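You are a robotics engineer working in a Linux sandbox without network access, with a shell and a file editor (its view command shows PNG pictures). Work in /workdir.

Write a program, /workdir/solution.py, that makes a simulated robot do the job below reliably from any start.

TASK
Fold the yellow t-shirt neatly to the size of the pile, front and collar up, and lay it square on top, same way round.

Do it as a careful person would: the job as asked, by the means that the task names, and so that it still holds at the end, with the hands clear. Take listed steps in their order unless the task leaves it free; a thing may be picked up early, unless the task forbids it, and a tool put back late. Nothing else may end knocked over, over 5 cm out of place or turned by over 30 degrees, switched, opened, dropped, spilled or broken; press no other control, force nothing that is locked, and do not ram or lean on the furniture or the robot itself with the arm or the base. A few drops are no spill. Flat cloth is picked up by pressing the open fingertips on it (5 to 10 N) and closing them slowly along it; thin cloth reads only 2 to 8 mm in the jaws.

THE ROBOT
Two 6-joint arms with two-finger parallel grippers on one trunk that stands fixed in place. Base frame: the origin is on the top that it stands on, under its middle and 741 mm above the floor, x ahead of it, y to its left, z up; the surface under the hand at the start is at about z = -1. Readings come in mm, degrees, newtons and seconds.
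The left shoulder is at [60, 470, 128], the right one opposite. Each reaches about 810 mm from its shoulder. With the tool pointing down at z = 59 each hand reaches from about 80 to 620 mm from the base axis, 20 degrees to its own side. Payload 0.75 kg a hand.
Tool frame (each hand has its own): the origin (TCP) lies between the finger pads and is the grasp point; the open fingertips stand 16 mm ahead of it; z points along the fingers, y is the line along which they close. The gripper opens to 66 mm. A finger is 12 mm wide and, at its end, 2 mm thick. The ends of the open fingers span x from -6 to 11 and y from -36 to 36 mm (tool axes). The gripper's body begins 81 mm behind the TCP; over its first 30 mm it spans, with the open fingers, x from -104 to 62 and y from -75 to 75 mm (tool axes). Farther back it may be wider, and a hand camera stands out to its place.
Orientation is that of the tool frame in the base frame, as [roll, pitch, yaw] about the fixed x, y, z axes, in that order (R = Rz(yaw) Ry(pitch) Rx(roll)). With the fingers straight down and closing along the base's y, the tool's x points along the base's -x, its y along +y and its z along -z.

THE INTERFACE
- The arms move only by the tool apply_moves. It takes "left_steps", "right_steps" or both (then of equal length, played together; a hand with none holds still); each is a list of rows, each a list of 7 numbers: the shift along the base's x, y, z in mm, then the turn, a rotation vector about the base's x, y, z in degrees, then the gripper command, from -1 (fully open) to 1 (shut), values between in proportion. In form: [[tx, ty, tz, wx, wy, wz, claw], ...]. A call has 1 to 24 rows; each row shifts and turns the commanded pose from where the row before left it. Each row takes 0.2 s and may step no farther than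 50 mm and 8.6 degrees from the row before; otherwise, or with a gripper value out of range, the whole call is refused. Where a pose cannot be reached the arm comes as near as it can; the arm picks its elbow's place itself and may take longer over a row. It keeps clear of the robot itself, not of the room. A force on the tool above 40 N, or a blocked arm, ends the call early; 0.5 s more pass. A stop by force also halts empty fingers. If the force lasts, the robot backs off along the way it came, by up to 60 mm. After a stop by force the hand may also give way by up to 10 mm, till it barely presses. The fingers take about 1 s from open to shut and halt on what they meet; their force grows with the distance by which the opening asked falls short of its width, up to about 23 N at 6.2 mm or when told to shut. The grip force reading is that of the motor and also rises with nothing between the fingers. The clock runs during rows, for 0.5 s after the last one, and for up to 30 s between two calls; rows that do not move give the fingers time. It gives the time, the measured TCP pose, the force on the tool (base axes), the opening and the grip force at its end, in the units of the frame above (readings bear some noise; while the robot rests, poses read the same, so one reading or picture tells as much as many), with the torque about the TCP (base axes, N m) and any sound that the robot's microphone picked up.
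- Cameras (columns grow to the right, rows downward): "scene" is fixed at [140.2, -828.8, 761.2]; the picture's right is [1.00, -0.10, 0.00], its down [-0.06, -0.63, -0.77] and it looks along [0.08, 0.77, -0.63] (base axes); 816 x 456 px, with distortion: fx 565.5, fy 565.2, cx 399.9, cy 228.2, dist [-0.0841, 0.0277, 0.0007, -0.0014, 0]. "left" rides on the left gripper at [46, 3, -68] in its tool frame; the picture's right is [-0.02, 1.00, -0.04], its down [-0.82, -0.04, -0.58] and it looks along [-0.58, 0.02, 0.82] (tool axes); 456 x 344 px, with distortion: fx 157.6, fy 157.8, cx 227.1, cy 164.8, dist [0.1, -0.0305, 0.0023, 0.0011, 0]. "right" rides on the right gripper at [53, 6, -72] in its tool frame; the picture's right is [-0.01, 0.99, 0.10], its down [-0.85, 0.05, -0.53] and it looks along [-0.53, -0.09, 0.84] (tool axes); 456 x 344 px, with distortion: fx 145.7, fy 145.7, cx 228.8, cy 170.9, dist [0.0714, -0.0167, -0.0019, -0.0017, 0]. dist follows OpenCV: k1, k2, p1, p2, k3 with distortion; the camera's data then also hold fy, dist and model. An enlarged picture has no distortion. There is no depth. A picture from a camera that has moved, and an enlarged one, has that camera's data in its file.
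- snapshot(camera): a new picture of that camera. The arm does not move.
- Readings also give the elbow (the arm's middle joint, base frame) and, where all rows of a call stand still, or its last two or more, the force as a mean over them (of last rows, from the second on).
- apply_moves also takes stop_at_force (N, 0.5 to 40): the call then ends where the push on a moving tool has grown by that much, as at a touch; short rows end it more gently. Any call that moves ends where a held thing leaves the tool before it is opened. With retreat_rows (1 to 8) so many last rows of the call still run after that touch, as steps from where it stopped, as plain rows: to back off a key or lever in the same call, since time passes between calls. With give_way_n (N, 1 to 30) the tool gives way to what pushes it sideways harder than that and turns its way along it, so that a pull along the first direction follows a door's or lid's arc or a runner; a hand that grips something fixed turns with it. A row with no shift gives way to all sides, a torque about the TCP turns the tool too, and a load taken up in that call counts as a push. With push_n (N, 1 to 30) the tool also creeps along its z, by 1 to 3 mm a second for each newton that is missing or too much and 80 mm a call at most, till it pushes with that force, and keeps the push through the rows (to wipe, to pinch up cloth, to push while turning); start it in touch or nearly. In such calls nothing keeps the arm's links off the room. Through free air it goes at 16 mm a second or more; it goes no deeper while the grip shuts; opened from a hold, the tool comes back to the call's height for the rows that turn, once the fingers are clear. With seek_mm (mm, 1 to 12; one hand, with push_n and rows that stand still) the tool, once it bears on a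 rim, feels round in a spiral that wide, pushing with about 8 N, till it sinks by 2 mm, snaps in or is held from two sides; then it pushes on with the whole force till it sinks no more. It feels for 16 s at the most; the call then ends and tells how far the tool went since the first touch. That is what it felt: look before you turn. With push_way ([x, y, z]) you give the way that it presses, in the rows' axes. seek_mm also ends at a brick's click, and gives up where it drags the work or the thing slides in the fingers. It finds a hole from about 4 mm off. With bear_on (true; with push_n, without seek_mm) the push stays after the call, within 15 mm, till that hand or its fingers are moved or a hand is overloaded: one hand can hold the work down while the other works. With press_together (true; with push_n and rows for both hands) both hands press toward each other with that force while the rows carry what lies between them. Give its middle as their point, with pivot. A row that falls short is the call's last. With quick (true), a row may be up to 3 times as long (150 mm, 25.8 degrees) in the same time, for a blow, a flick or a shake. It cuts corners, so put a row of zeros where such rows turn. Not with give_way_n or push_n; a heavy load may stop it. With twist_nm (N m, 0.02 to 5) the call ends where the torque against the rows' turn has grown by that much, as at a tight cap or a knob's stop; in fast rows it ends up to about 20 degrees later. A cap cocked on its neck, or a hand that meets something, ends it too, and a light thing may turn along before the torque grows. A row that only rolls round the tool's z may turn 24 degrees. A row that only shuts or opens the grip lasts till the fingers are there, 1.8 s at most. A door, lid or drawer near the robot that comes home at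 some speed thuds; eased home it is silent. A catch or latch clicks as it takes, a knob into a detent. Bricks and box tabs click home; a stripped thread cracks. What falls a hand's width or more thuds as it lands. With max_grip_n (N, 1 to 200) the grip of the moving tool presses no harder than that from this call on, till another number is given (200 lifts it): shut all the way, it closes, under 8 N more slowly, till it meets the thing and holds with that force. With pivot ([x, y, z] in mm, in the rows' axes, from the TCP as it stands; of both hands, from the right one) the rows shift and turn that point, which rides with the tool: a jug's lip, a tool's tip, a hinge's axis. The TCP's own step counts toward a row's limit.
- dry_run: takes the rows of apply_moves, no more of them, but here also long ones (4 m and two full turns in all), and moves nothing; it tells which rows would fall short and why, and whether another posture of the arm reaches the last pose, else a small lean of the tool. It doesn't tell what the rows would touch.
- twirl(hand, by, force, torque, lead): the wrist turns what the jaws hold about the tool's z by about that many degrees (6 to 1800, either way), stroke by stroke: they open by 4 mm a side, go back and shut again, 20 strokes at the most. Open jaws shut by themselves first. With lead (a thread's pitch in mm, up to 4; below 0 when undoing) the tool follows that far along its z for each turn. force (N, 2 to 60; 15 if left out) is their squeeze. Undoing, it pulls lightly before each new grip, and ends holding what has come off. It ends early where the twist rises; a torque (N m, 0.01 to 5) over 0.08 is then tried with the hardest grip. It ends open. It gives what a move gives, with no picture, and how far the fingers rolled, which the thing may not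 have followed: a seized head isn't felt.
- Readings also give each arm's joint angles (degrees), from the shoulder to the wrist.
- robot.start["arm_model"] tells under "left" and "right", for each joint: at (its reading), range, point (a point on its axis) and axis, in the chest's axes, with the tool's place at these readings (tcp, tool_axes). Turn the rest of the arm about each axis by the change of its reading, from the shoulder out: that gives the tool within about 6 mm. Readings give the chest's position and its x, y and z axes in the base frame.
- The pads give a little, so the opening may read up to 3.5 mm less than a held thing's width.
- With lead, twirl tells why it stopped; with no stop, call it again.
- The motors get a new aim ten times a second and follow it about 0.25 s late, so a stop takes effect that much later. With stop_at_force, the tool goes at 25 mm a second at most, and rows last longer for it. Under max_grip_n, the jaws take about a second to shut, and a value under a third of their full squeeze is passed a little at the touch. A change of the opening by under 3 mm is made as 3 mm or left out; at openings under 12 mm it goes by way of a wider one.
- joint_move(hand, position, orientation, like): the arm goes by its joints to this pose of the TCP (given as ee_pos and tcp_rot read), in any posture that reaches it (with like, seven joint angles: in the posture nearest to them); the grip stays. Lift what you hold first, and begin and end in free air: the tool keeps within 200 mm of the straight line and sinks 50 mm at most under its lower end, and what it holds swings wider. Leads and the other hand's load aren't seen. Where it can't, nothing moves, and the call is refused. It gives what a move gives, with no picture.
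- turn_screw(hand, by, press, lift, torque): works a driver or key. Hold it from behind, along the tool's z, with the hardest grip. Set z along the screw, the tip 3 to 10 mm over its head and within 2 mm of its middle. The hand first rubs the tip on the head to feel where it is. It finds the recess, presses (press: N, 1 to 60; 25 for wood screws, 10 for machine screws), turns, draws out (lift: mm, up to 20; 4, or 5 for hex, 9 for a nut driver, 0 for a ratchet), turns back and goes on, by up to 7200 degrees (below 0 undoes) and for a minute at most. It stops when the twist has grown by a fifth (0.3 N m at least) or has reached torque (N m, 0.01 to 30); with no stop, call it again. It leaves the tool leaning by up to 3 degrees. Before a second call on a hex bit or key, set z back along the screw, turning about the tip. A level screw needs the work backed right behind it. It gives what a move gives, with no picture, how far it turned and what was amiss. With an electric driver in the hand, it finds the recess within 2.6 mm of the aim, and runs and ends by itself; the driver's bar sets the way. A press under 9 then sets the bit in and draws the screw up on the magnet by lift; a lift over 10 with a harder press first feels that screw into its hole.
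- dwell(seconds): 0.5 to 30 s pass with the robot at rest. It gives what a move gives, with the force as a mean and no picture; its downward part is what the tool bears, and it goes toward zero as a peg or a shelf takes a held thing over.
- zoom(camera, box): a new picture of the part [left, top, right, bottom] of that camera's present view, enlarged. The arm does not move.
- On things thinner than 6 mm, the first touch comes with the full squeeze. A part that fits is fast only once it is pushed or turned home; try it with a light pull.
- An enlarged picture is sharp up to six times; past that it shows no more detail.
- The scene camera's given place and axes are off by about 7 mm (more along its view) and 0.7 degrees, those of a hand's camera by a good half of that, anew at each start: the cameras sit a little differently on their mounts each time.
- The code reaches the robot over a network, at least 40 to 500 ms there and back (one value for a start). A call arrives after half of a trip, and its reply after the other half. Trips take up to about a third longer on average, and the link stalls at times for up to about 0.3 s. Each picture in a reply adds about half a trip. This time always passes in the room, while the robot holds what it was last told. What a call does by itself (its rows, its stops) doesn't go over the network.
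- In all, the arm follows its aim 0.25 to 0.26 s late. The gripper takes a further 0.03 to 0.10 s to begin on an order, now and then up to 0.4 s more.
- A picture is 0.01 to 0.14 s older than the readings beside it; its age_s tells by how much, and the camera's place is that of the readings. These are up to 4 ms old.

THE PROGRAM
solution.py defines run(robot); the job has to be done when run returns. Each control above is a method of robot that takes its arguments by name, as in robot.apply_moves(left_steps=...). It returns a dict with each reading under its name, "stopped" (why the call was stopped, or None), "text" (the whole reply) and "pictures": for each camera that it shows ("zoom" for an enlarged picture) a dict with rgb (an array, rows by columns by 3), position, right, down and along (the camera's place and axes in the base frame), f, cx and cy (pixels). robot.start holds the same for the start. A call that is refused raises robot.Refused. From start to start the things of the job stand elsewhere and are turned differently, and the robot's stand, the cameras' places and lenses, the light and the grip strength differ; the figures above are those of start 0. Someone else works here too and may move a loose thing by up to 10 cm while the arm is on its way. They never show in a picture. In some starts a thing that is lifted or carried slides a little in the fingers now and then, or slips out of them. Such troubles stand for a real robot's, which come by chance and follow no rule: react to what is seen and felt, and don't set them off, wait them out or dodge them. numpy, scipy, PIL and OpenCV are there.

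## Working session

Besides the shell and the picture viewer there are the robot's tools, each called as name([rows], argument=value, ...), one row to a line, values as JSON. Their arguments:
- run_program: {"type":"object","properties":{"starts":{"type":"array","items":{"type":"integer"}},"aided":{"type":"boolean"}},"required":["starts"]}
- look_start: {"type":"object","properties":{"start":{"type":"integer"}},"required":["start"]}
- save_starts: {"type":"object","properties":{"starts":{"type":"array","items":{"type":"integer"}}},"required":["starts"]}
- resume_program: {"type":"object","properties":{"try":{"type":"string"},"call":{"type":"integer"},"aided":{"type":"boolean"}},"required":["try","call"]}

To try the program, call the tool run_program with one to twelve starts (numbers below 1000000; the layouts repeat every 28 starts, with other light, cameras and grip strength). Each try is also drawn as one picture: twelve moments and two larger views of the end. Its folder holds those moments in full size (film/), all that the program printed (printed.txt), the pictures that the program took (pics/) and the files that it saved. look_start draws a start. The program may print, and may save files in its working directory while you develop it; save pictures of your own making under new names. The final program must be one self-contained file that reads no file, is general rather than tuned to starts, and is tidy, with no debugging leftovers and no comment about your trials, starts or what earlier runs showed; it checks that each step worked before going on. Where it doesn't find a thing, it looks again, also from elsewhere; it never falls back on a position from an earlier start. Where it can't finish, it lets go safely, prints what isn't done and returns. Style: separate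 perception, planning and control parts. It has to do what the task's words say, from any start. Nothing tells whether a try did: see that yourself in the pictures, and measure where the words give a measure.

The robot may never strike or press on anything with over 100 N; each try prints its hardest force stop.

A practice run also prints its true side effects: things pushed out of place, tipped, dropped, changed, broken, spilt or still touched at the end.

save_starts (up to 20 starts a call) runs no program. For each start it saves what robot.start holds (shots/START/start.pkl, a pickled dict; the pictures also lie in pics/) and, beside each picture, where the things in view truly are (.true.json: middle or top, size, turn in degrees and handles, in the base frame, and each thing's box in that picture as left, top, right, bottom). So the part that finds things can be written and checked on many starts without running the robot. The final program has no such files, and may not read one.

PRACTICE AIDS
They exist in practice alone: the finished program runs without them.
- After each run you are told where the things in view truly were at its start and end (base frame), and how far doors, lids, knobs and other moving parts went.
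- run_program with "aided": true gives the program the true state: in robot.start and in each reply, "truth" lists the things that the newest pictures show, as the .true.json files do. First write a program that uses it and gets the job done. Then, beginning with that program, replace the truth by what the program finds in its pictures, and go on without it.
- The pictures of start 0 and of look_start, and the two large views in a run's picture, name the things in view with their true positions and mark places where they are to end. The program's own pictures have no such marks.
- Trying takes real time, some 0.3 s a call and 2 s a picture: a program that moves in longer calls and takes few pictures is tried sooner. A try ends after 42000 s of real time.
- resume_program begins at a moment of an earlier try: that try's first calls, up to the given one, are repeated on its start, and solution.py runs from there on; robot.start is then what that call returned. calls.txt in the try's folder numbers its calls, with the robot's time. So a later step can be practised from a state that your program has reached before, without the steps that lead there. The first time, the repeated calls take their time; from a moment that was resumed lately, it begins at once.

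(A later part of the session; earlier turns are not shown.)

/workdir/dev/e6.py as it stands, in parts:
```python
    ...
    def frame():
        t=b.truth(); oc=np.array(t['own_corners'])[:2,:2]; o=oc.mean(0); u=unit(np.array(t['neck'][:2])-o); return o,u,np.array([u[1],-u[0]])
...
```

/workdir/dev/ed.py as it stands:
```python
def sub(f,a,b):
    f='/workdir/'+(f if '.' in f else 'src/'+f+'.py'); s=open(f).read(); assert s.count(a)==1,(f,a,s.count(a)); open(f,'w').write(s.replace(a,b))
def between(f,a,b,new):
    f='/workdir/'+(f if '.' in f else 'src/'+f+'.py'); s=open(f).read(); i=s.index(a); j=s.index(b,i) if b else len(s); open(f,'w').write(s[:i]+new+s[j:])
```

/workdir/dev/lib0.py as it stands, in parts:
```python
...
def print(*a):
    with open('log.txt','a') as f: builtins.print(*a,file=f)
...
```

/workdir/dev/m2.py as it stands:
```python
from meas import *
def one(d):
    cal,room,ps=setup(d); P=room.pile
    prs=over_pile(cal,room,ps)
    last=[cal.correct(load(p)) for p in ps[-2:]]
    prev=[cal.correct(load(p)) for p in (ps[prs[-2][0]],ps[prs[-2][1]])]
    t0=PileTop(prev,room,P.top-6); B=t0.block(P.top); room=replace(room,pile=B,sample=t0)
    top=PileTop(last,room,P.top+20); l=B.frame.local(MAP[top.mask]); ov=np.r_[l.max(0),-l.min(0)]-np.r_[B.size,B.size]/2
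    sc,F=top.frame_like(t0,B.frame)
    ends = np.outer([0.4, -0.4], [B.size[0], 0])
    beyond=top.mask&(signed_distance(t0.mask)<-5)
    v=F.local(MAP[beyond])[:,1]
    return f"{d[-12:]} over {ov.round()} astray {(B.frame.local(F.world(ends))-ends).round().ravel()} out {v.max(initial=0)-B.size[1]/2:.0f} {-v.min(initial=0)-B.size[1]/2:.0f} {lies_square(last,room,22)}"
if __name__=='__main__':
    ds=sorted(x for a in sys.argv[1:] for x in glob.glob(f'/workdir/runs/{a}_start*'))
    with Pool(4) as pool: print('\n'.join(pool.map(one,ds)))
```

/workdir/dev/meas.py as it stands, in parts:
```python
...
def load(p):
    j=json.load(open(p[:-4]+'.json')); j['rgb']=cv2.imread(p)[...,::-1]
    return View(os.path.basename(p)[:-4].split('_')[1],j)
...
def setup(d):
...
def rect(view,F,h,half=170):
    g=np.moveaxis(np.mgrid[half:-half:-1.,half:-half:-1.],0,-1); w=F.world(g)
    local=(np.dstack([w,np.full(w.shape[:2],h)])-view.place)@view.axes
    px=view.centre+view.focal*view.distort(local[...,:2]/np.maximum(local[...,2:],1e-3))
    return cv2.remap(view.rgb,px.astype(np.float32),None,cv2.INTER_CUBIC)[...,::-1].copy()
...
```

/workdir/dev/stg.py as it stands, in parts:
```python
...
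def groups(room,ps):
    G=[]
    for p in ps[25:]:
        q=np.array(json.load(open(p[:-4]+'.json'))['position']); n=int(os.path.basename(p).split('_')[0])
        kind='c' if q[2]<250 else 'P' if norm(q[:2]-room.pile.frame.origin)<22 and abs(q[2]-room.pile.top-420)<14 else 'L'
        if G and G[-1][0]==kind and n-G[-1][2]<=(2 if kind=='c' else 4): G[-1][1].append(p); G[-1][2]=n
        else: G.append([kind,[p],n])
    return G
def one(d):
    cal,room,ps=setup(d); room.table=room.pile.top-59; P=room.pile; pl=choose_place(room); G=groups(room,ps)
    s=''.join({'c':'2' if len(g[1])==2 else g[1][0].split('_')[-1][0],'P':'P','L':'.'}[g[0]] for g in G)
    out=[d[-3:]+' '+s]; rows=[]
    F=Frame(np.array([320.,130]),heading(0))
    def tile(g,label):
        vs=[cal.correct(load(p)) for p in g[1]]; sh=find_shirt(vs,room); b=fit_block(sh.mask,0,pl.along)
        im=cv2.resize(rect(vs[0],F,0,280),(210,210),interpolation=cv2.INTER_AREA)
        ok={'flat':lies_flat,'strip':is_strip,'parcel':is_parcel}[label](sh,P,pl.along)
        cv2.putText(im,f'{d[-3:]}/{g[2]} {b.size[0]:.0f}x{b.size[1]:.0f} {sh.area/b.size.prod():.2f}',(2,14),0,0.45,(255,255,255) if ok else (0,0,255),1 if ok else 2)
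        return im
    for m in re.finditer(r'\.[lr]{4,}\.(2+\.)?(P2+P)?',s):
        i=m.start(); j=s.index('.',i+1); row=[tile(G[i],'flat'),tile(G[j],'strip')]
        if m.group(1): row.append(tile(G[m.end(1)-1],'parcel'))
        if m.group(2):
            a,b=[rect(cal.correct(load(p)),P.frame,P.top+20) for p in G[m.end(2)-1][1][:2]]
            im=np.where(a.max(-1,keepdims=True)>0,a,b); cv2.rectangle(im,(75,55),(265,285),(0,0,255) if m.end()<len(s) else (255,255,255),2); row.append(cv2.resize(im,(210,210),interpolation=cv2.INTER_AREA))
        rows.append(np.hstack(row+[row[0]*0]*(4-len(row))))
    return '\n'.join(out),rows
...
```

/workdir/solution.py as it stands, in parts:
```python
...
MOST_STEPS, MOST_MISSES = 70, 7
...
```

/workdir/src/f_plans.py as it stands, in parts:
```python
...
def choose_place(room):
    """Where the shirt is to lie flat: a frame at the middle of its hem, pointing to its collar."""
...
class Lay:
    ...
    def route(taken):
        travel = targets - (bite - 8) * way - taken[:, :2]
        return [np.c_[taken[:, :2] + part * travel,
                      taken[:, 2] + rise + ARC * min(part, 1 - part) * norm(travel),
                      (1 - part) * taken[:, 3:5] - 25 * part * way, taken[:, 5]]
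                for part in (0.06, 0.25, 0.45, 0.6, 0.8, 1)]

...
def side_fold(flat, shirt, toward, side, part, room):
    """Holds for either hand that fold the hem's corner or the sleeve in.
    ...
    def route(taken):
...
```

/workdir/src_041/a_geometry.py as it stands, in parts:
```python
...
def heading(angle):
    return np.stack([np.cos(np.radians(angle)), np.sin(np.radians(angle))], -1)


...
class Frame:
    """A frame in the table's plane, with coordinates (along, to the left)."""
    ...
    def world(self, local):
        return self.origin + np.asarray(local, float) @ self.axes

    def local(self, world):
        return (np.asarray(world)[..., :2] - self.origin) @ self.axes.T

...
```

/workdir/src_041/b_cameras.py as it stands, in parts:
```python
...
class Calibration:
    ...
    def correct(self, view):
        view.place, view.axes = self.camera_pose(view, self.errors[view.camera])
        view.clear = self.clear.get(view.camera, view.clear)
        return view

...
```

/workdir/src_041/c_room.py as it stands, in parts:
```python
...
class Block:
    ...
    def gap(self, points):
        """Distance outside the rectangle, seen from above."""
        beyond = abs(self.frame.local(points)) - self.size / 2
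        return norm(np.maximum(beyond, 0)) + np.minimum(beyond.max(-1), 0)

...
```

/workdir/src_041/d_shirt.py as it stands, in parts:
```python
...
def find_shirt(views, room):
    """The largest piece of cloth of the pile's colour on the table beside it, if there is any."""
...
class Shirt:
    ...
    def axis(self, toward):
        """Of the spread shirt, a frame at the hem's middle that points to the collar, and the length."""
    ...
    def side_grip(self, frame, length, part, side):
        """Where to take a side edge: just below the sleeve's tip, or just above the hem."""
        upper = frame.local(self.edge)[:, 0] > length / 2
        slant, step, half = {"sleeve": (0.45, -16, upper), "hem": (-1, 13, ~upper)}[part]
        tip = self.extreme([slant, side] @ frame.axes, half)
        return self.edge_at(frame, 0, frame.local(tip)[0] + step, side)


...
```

View /workdir/pics/meas.png

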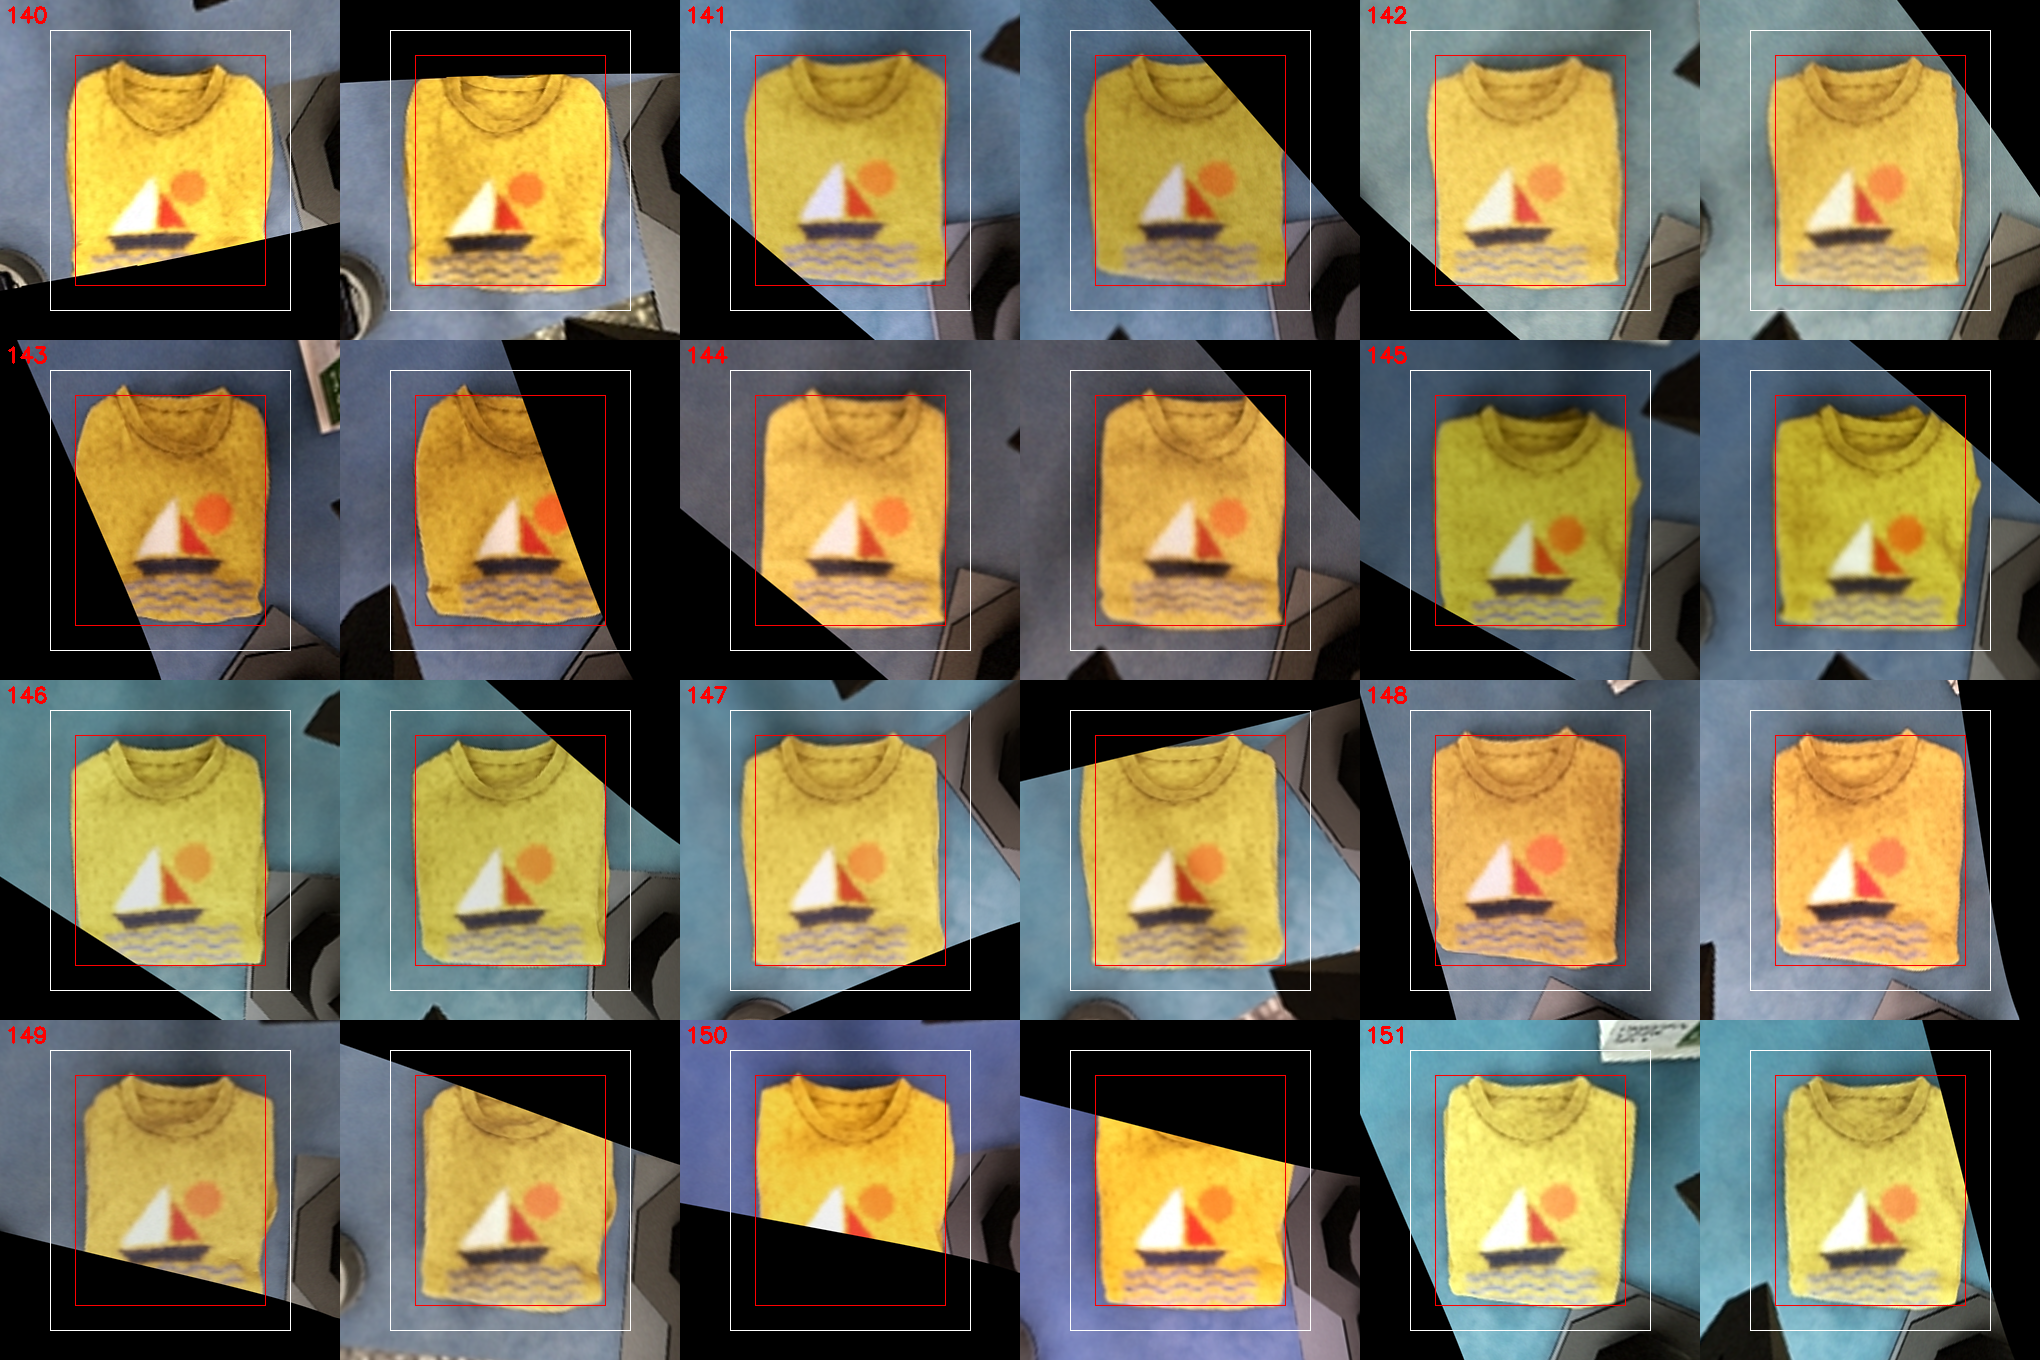

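```bash
cd /workdir/dev; sed -i "s/re.finditer(r'\\\\.\[lr\]{4,}\\\\.(2+\\\\.)?(P2+P)?',s)/re.finditer(r'\\\\.[lr]+\\\\.[lr]{2,}\\\\.[lr]+(?P<e>)\\\\.(?P<h>2+\\\\.)?(?P<s>P2+P)?',s)/; s/j=s.index('.',i+1)/j=m.end('e')/; s/m.group(1)/m.group('h')/; s/m.end(1)/m.end('h')/; s/m.group(2)/m.group('s')/; s/m.end(2)/m.end('s')/" stg.py; grep -n finditer stg.py; python stg.py 041
```

```text
21:    for m in re.finditer(r'\.[lr]+\.[lr]{2,}\.[lr]+(?P<e>)\.(?P<h>2+\.)?(?P<s>P2+P)?',s):
140 .2.2.2.2.2.2.2.2.r.rl.l.2.P2P
141 .2.2.2.2.r.ll.l.2.P2P
142 .2.2.2.2.2.l.ll.l.2.P2P
143 .2.2.2.2.22.2.2.l.ll.l.2.l.2.2.2.2.2.r.rl.l.l.2.2.2.2.2.r.rl.l.l.2.2.2.2.2.2.22.r.ll.l.2.P2P.2.2.2.2.2.r.rl.l.l.2.2.2.2.2.2.2.2.l.ll.l.2.P2P
144 .2.2.2P.2.2.2.2.2.2.r.ll.l.2.P2P
145 .2.2.2.2.r.ll.l.2.P2P
146 .22P.2.2.2.r.ll.l.2.P2P
147 .2.2.2.2.2.2.r.rl.l.2.P2P
148 .2.2.2.2.r.rl.l.2.P2P
149 .2.2.2.2.r.rl.l.2.P2P
150 .2.2.2.2.r.rl.l.22.P2P.2.2P.2.2.2.2.2.2.2.r.ll.l.2.P2P
151 .2.2.2.2.r.rl.l.2.P2P
```

View /workdir/pics/stg.png

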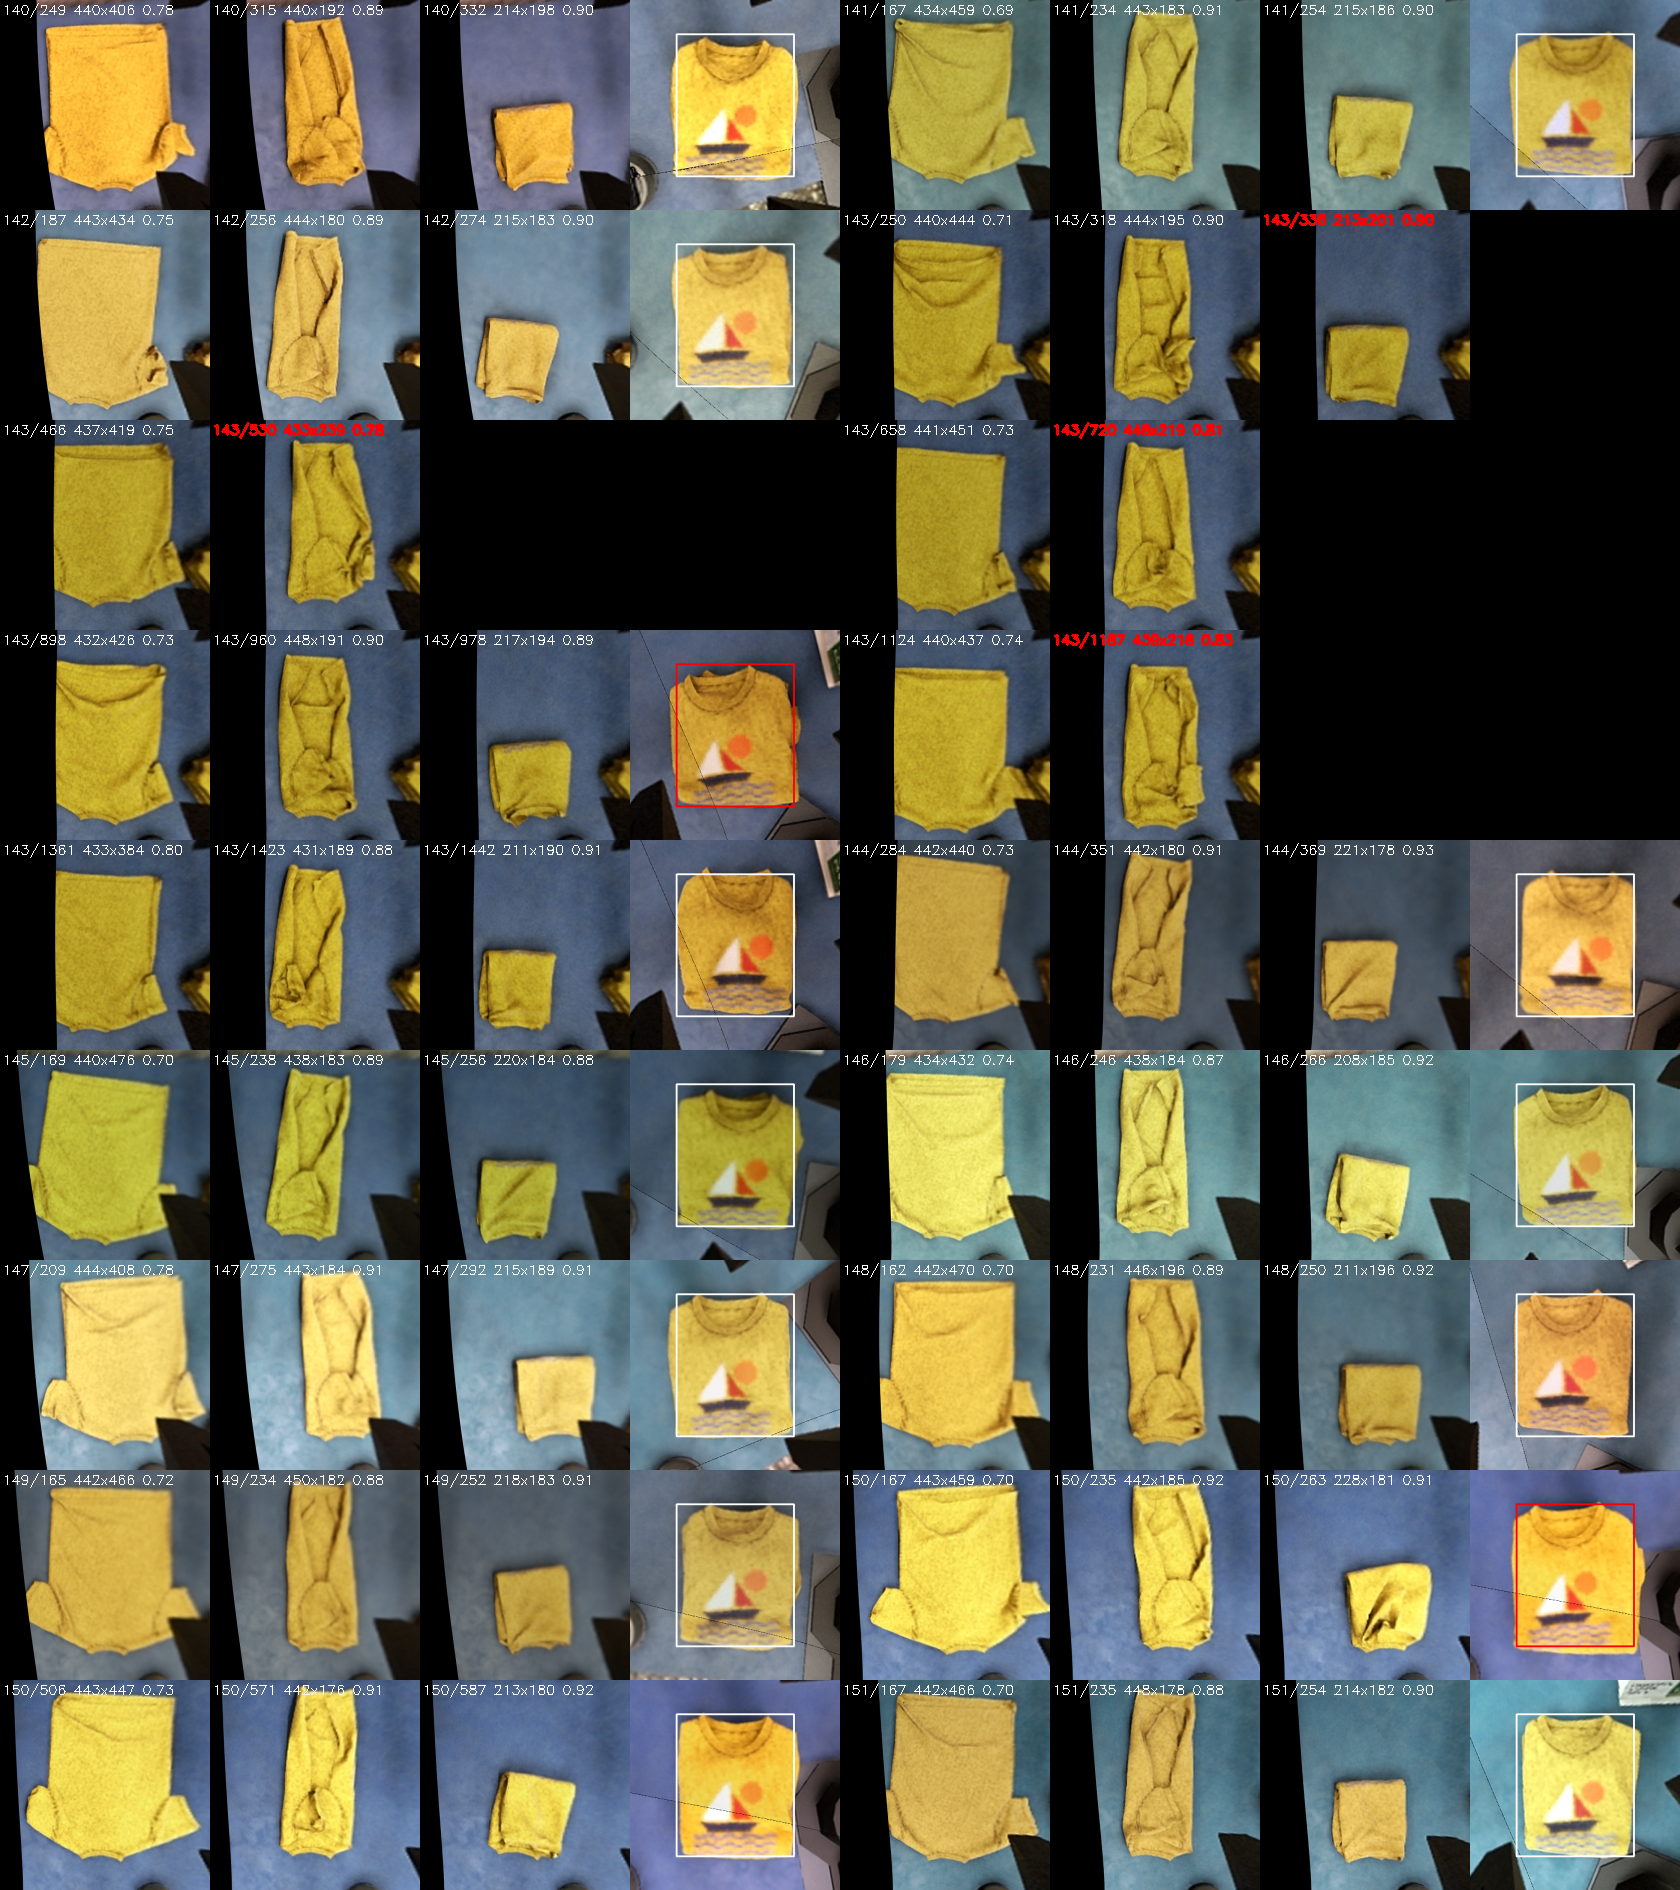

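```bash
cd /workdir/dev; cat > z4.py <<'E'
from stg import *
d=f'/workdir/runs/{sys.argv[1]}'
cal,room,ps=setup(d); room.table=room.pile.top-59; P=room.pile; pl=choose_place(room); G=groups(room,ps)
print(pl, room.wall)
s=''.join({'c':'2' if len(g[1])==2 else g[1][0].split('_')[-1][0],'P':'P','L':'.'}[g[0]] for g in G)
F=Frame(np.array([300.,60]),heading(0)); H=250
px=lambda p:(H-F.local(np.array(p)))[...,::-1].round().astype(np.int32)
full=lambda a,b:np.where(a.max(-1,keepdims=True)>0,a,b)
cols=[]
for m in re.finditer(r'\.[lr]+(\.)[lr]{2,}(\.)[lr]+\.',s):
    V=[[cal.correct(load(p)) for p in G[i][1]] for i in (m.start(),m.start(1),m.start(2))]
    S=[find_shirt(v,room) for v in V]
    A,L=S[0].axis(pl.along)
    before,now=(x.side_grip(A,L,'sleeve',1) for x in S[:2])
    h=side_fold(S[0],S[1],pl.along,1,'sleeve',room)[0]
    end=h.route(np.c_[h.places+8*h.inward,np.zeros((2,4))])[-1][0,:2]
    print([A.local(x).round().tolist() for x in (before,now,h.places[0],end)],'gap',P.gap(now).round())
    col=[]
    for v,sh,pts in zip(V,S,([before],[now,h.places[0],end],[end])):
        im=full(rect(v[1],F,room.table+3,H),rect(v[0],F,room.table+3,H)).copy()
        cv2.polylines(im,[px(sh.edge)],True,(255,255,255),1)
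        cv2.polylines(im,[px(P.frame.world(P.size/2*np.array([[1,1],[1,-1],[-1,-1],[-1,1]])))],True,(0,0,255),1)
        for p,c in zip(pts,((0,0,255),(255,0,0),(0,128,0))): cv2.circle(im,tuple(px(p).tolist()),5,c,-1)
        col.append(cv2.resize(im,None,fx=.62,fy=.62,interpolation=cv2.INTER_AREA))
    cols.append(np.vstack(col))
cv2.imwrite('/workdir/pics/z4.png',np.hstack(cols))
E
python z4.py 041_start143; cat ../src/e_motion.py | sed -n 1,75p
```

```text
Frame(origin=array([510., 130.]), along=array([-0.9961947 ,  0.08715574])) Frame(origin=array([617.02410459,   0.        ]), along=array([0.9999387 , 0.01107227]))
[[316.0, 207.0], [307.0, 200.0], [307.0, 164.0], [316.0, 19.0]] gap 17.0
[[337.0, 171.0], [333.0, 168.0], [333.0, 132.0], [337.0, 51.0]] gap 17.0
[[344.0, 202.0], [307.0, 201.0], [307.0, 165.0], [342.0, 18.0]] gap 19.0
[[341.0, 190.0], [327.0, 190.0], [327.0, 175.0], [341.0, 9.0]] gap 41.0
[[346.0, 190.0], [328.0, 178.0], [328.0, 160.0], [345.0, 24.0]] gap 37.0
[[331.0, 190.0], [313.0, 189.0], [313.0, 189.0], [331.0, -6.0]] gap 54.0
# ======================================================================================
# Planning: postures and paths of the arms
# ======================================================================================

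# The gripper as balls: place from the fingertips in the tool's axes, and radius.
GRIPPER = np.array([[0, 15, -14, 10], [0, -15, -14, 10], [0, 24, -58, 19], [0, -24, -58, 19],
                    [0, 44, -108, 27], [0, -44, -108, 27], [42, 0, -104, 28], [-35, 0, -125, 30],
                    [-76, 0, -118, 31], [0, 0, -160, 42]], float)
FOREARM_BALLS = np.linspace(0, 1, 6)[:, None]
RADII = np.r_[GRIPPER[:, 3], [40] * len(FOREARM_BALLS)]
# The robot's own body: the leaning mast, and upright drums given as x, y, radius and top.
MAST_FOOT, MAST_WAY, MAST_RADIUS = np.array([24.0, 0.0, 0.0]), unit(np.array([-0.344, 0.0, 1.0])), 25
DRUMS = np.array([[-7, 0, 58, 59], [73, 470, 104, 81], [73, -470, 104, 81],
                  [65, 470, 55, 160], [65, -470, 55, 160]], float)
BODY_RESERVE = np.r_[0, 0, [12] * (len(RADII) - 2)]
PILE_LEEWAY = np.r_[14, 14, [0] * (len(RADII) - 2)]     # the fingertips have to work on the pile
THING_HEIGHT, THING_RADIUS = 115, 24
MARGIN = 14
OPEN_ROOM = np.array([260, -np.inf, 220, -np.inf, -np.inf, -np.inf])


def solid_gap(beside, above):
    """The distance from an upright solid, given the distances from its side and from its top."""
    return np.where(np.minimum(beside, above) > 0, np.hypot(beside, above), np.maximum(beside, above))


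def filled(poses, shift, turn):
    """Poses with others put between them, so that no step is longer than a shift or a turn."""
    result = [poses[0]]
    for a, b in zip(poses, poses[1:]):
        count = max(norm((b - a)[:, :3]).max() / shift, norm((b - a)[:, 3:]).max() / turn)
        result += list(np.linspace(a, b, int(count) + 2)[1:])
    return np.array(result)


class Planner:
    """Turns wished poses of both hands (arrays ... x 2 x 6) into ones that are in reach and clear."""

    def __init__(self, room):
        self.room = room

    def joint_excess(self, hand, axes, elbow, wrist, normal):
        """By how much the arm is past each of its limits, less a reserve."""
        upper, line, fore = elbow - SHOULDER[hand], wrist - SHOULDER[hand], unit(wrist - elbow)
        x, y, z = np.moveaxis(axes, -1, 0)
        shoulder = np.degrees(np.arctan2(dot(upper, np.cross(normal, UP)), upper[..., 2]))
        swivel = np.degrees(np.arctan2(dot(z, normal), dot(z, np.cross(normal, fore))))
        pitch = np.degrees(np.arccos(np.clip(dot(z, fore), -1, 1)))
        roll = np.degrees(np.arctan2(dot(fore, y), -dot(fore, x)))
        return 2 * np.stack([norm(line) - 591, 75 - norm(line[..., :2]), shoulder - 76, pitch - 118,
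                             18 - pitch, abs(swivel) - 90, abs(roll) - 155], -1)

    def room_gaps(self, balls):
        """The gaps between an arm's balls and everything that stands still."""
        room = self.room
        mast = norm(np.cross(balls - MAST_FOOT, MAST_WAY)) - MAST_RADIUS
        drums = solid_gap(norm(balls[..., None, :2] - DRUMS[:, :2]) - DRUMS[:, 2],
                          balls[..., 2:] - DRUMS[:, 3])
        gaps = [np.minimum(mast, drums.min(-1)) - RADII - BODY_RESERVE,
                (balls[..., 2] - room.table - RADII)[..., 4:]]
        if room.wall is not None:
            gaps.append(-room.wall.local(balls)[..., 0] - RADII)
        if room.pile is not None:
            gap = solid_gap(room.pile.gap(balls), balls[..., 2] - room.pile.top)
            gaps.append(gap - RADII + PILE_LEEWAY)
        if room.things is not None and len(room.things):
            beside = norm(balls[..., None, :2] - room.things).min(-1)
            above = np.maximum(balls[..., 2] - room.table - THING_HEIGHT + THING_RADIUS, 0)
            gaps.append(np.hypot(beside, above) - THING_RADIUS - RADII)
        return np.concatenate(gaps, -1)

    def faults(self, poses):
        """All ways in which poses eat into the reserves; up to MARGIN is still safe."""
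        faults, arms = [], []
        for k, hand in enumerate(HANDS):
```

View /workdir/pics/z4.png

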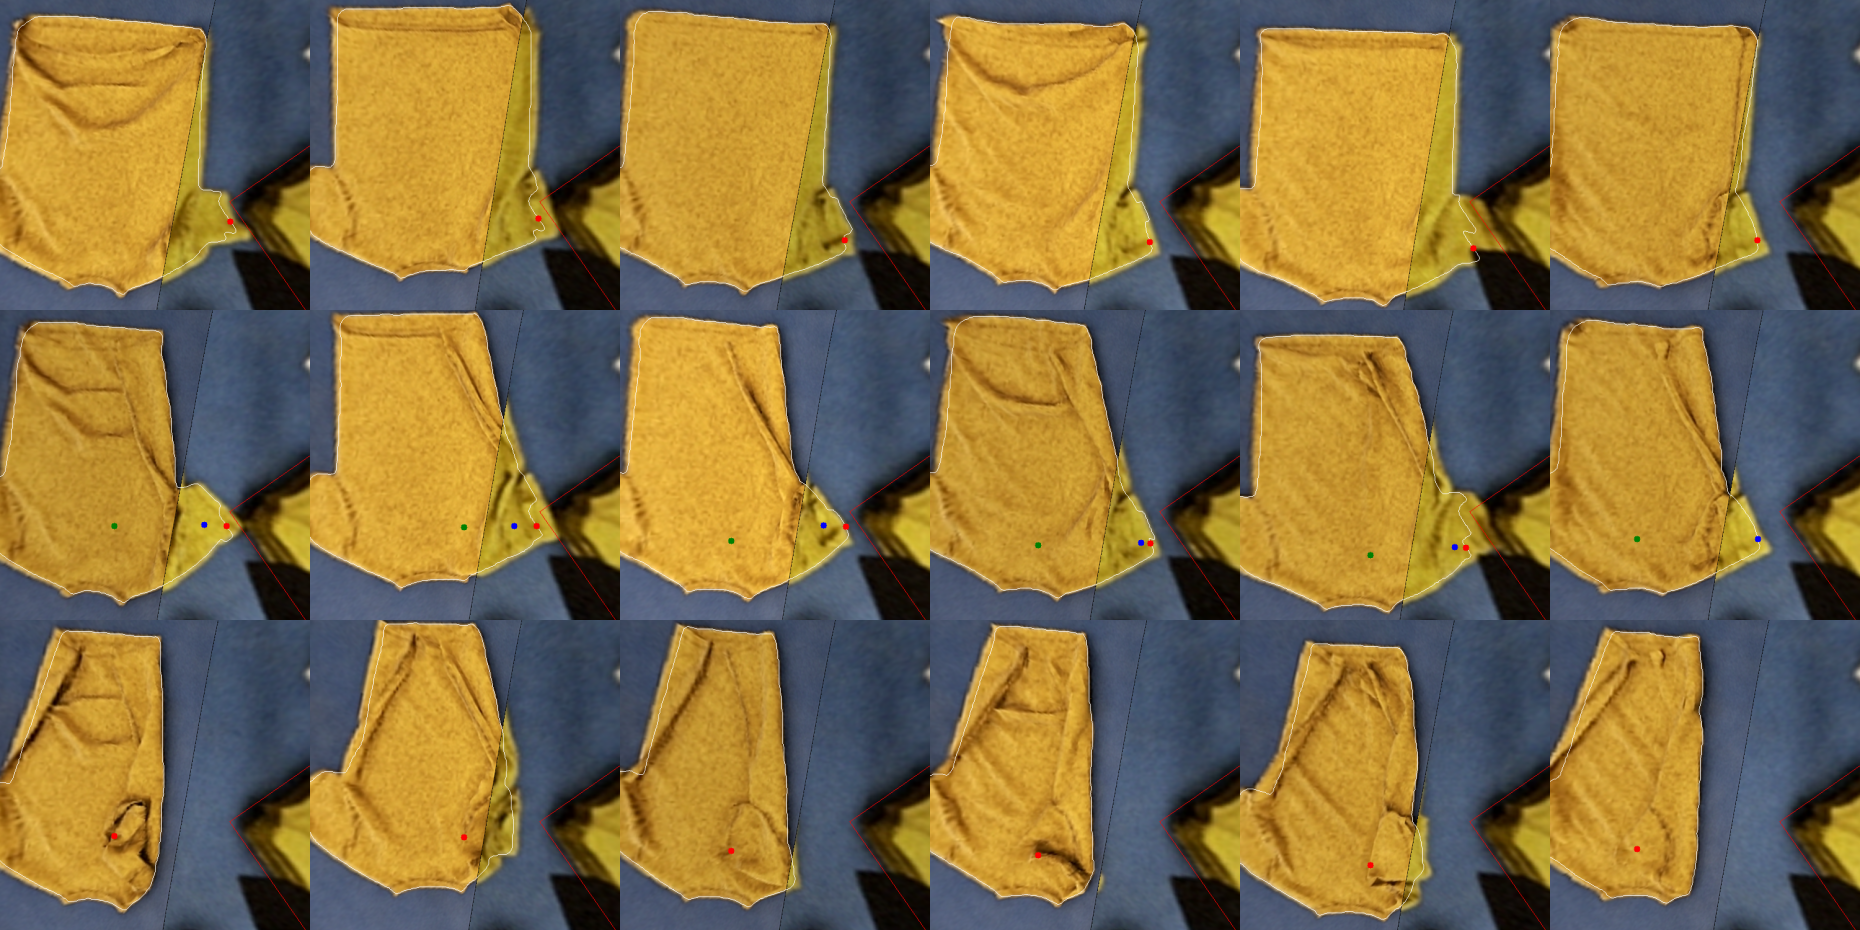

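```bash
cd /workdir/dev; python - <<'E'
from ed import sub
sub('h_job','MOST_STEPS, MOST_MISSES = 70, 7','MOST_STEPS, MOST_MISSES = 120, 7')
sub('d_shirt','''    astray = abs(pile.frame.local(frame.world(ends)) - ends)
''','''    plump = [10, 0]                     # on a shirt not yet pressed flat the print shows nearer the collar
    astray = abs(pile.frame.local(frame.world(ends)) - ends - plump)
''')
E
python m2.py 041 | awk '{print $1,$NF}' | xargs; cd /workdir; cat src/[a-h]_*.py > solution.py; python -m py_compile solution.py; cp solution.py dev/solution_042.py; cp -r src src_042; awk 'length>112' solution.py | wc -l
```

```text
041_start140 True 041_start141 True 041_start142 True 041_start143 True 041_start144 True 041_start145 True 041_start146 True 041_start147 True 041_start148 True 041_start149 True 041_start150 True 041_start151 True
0
```

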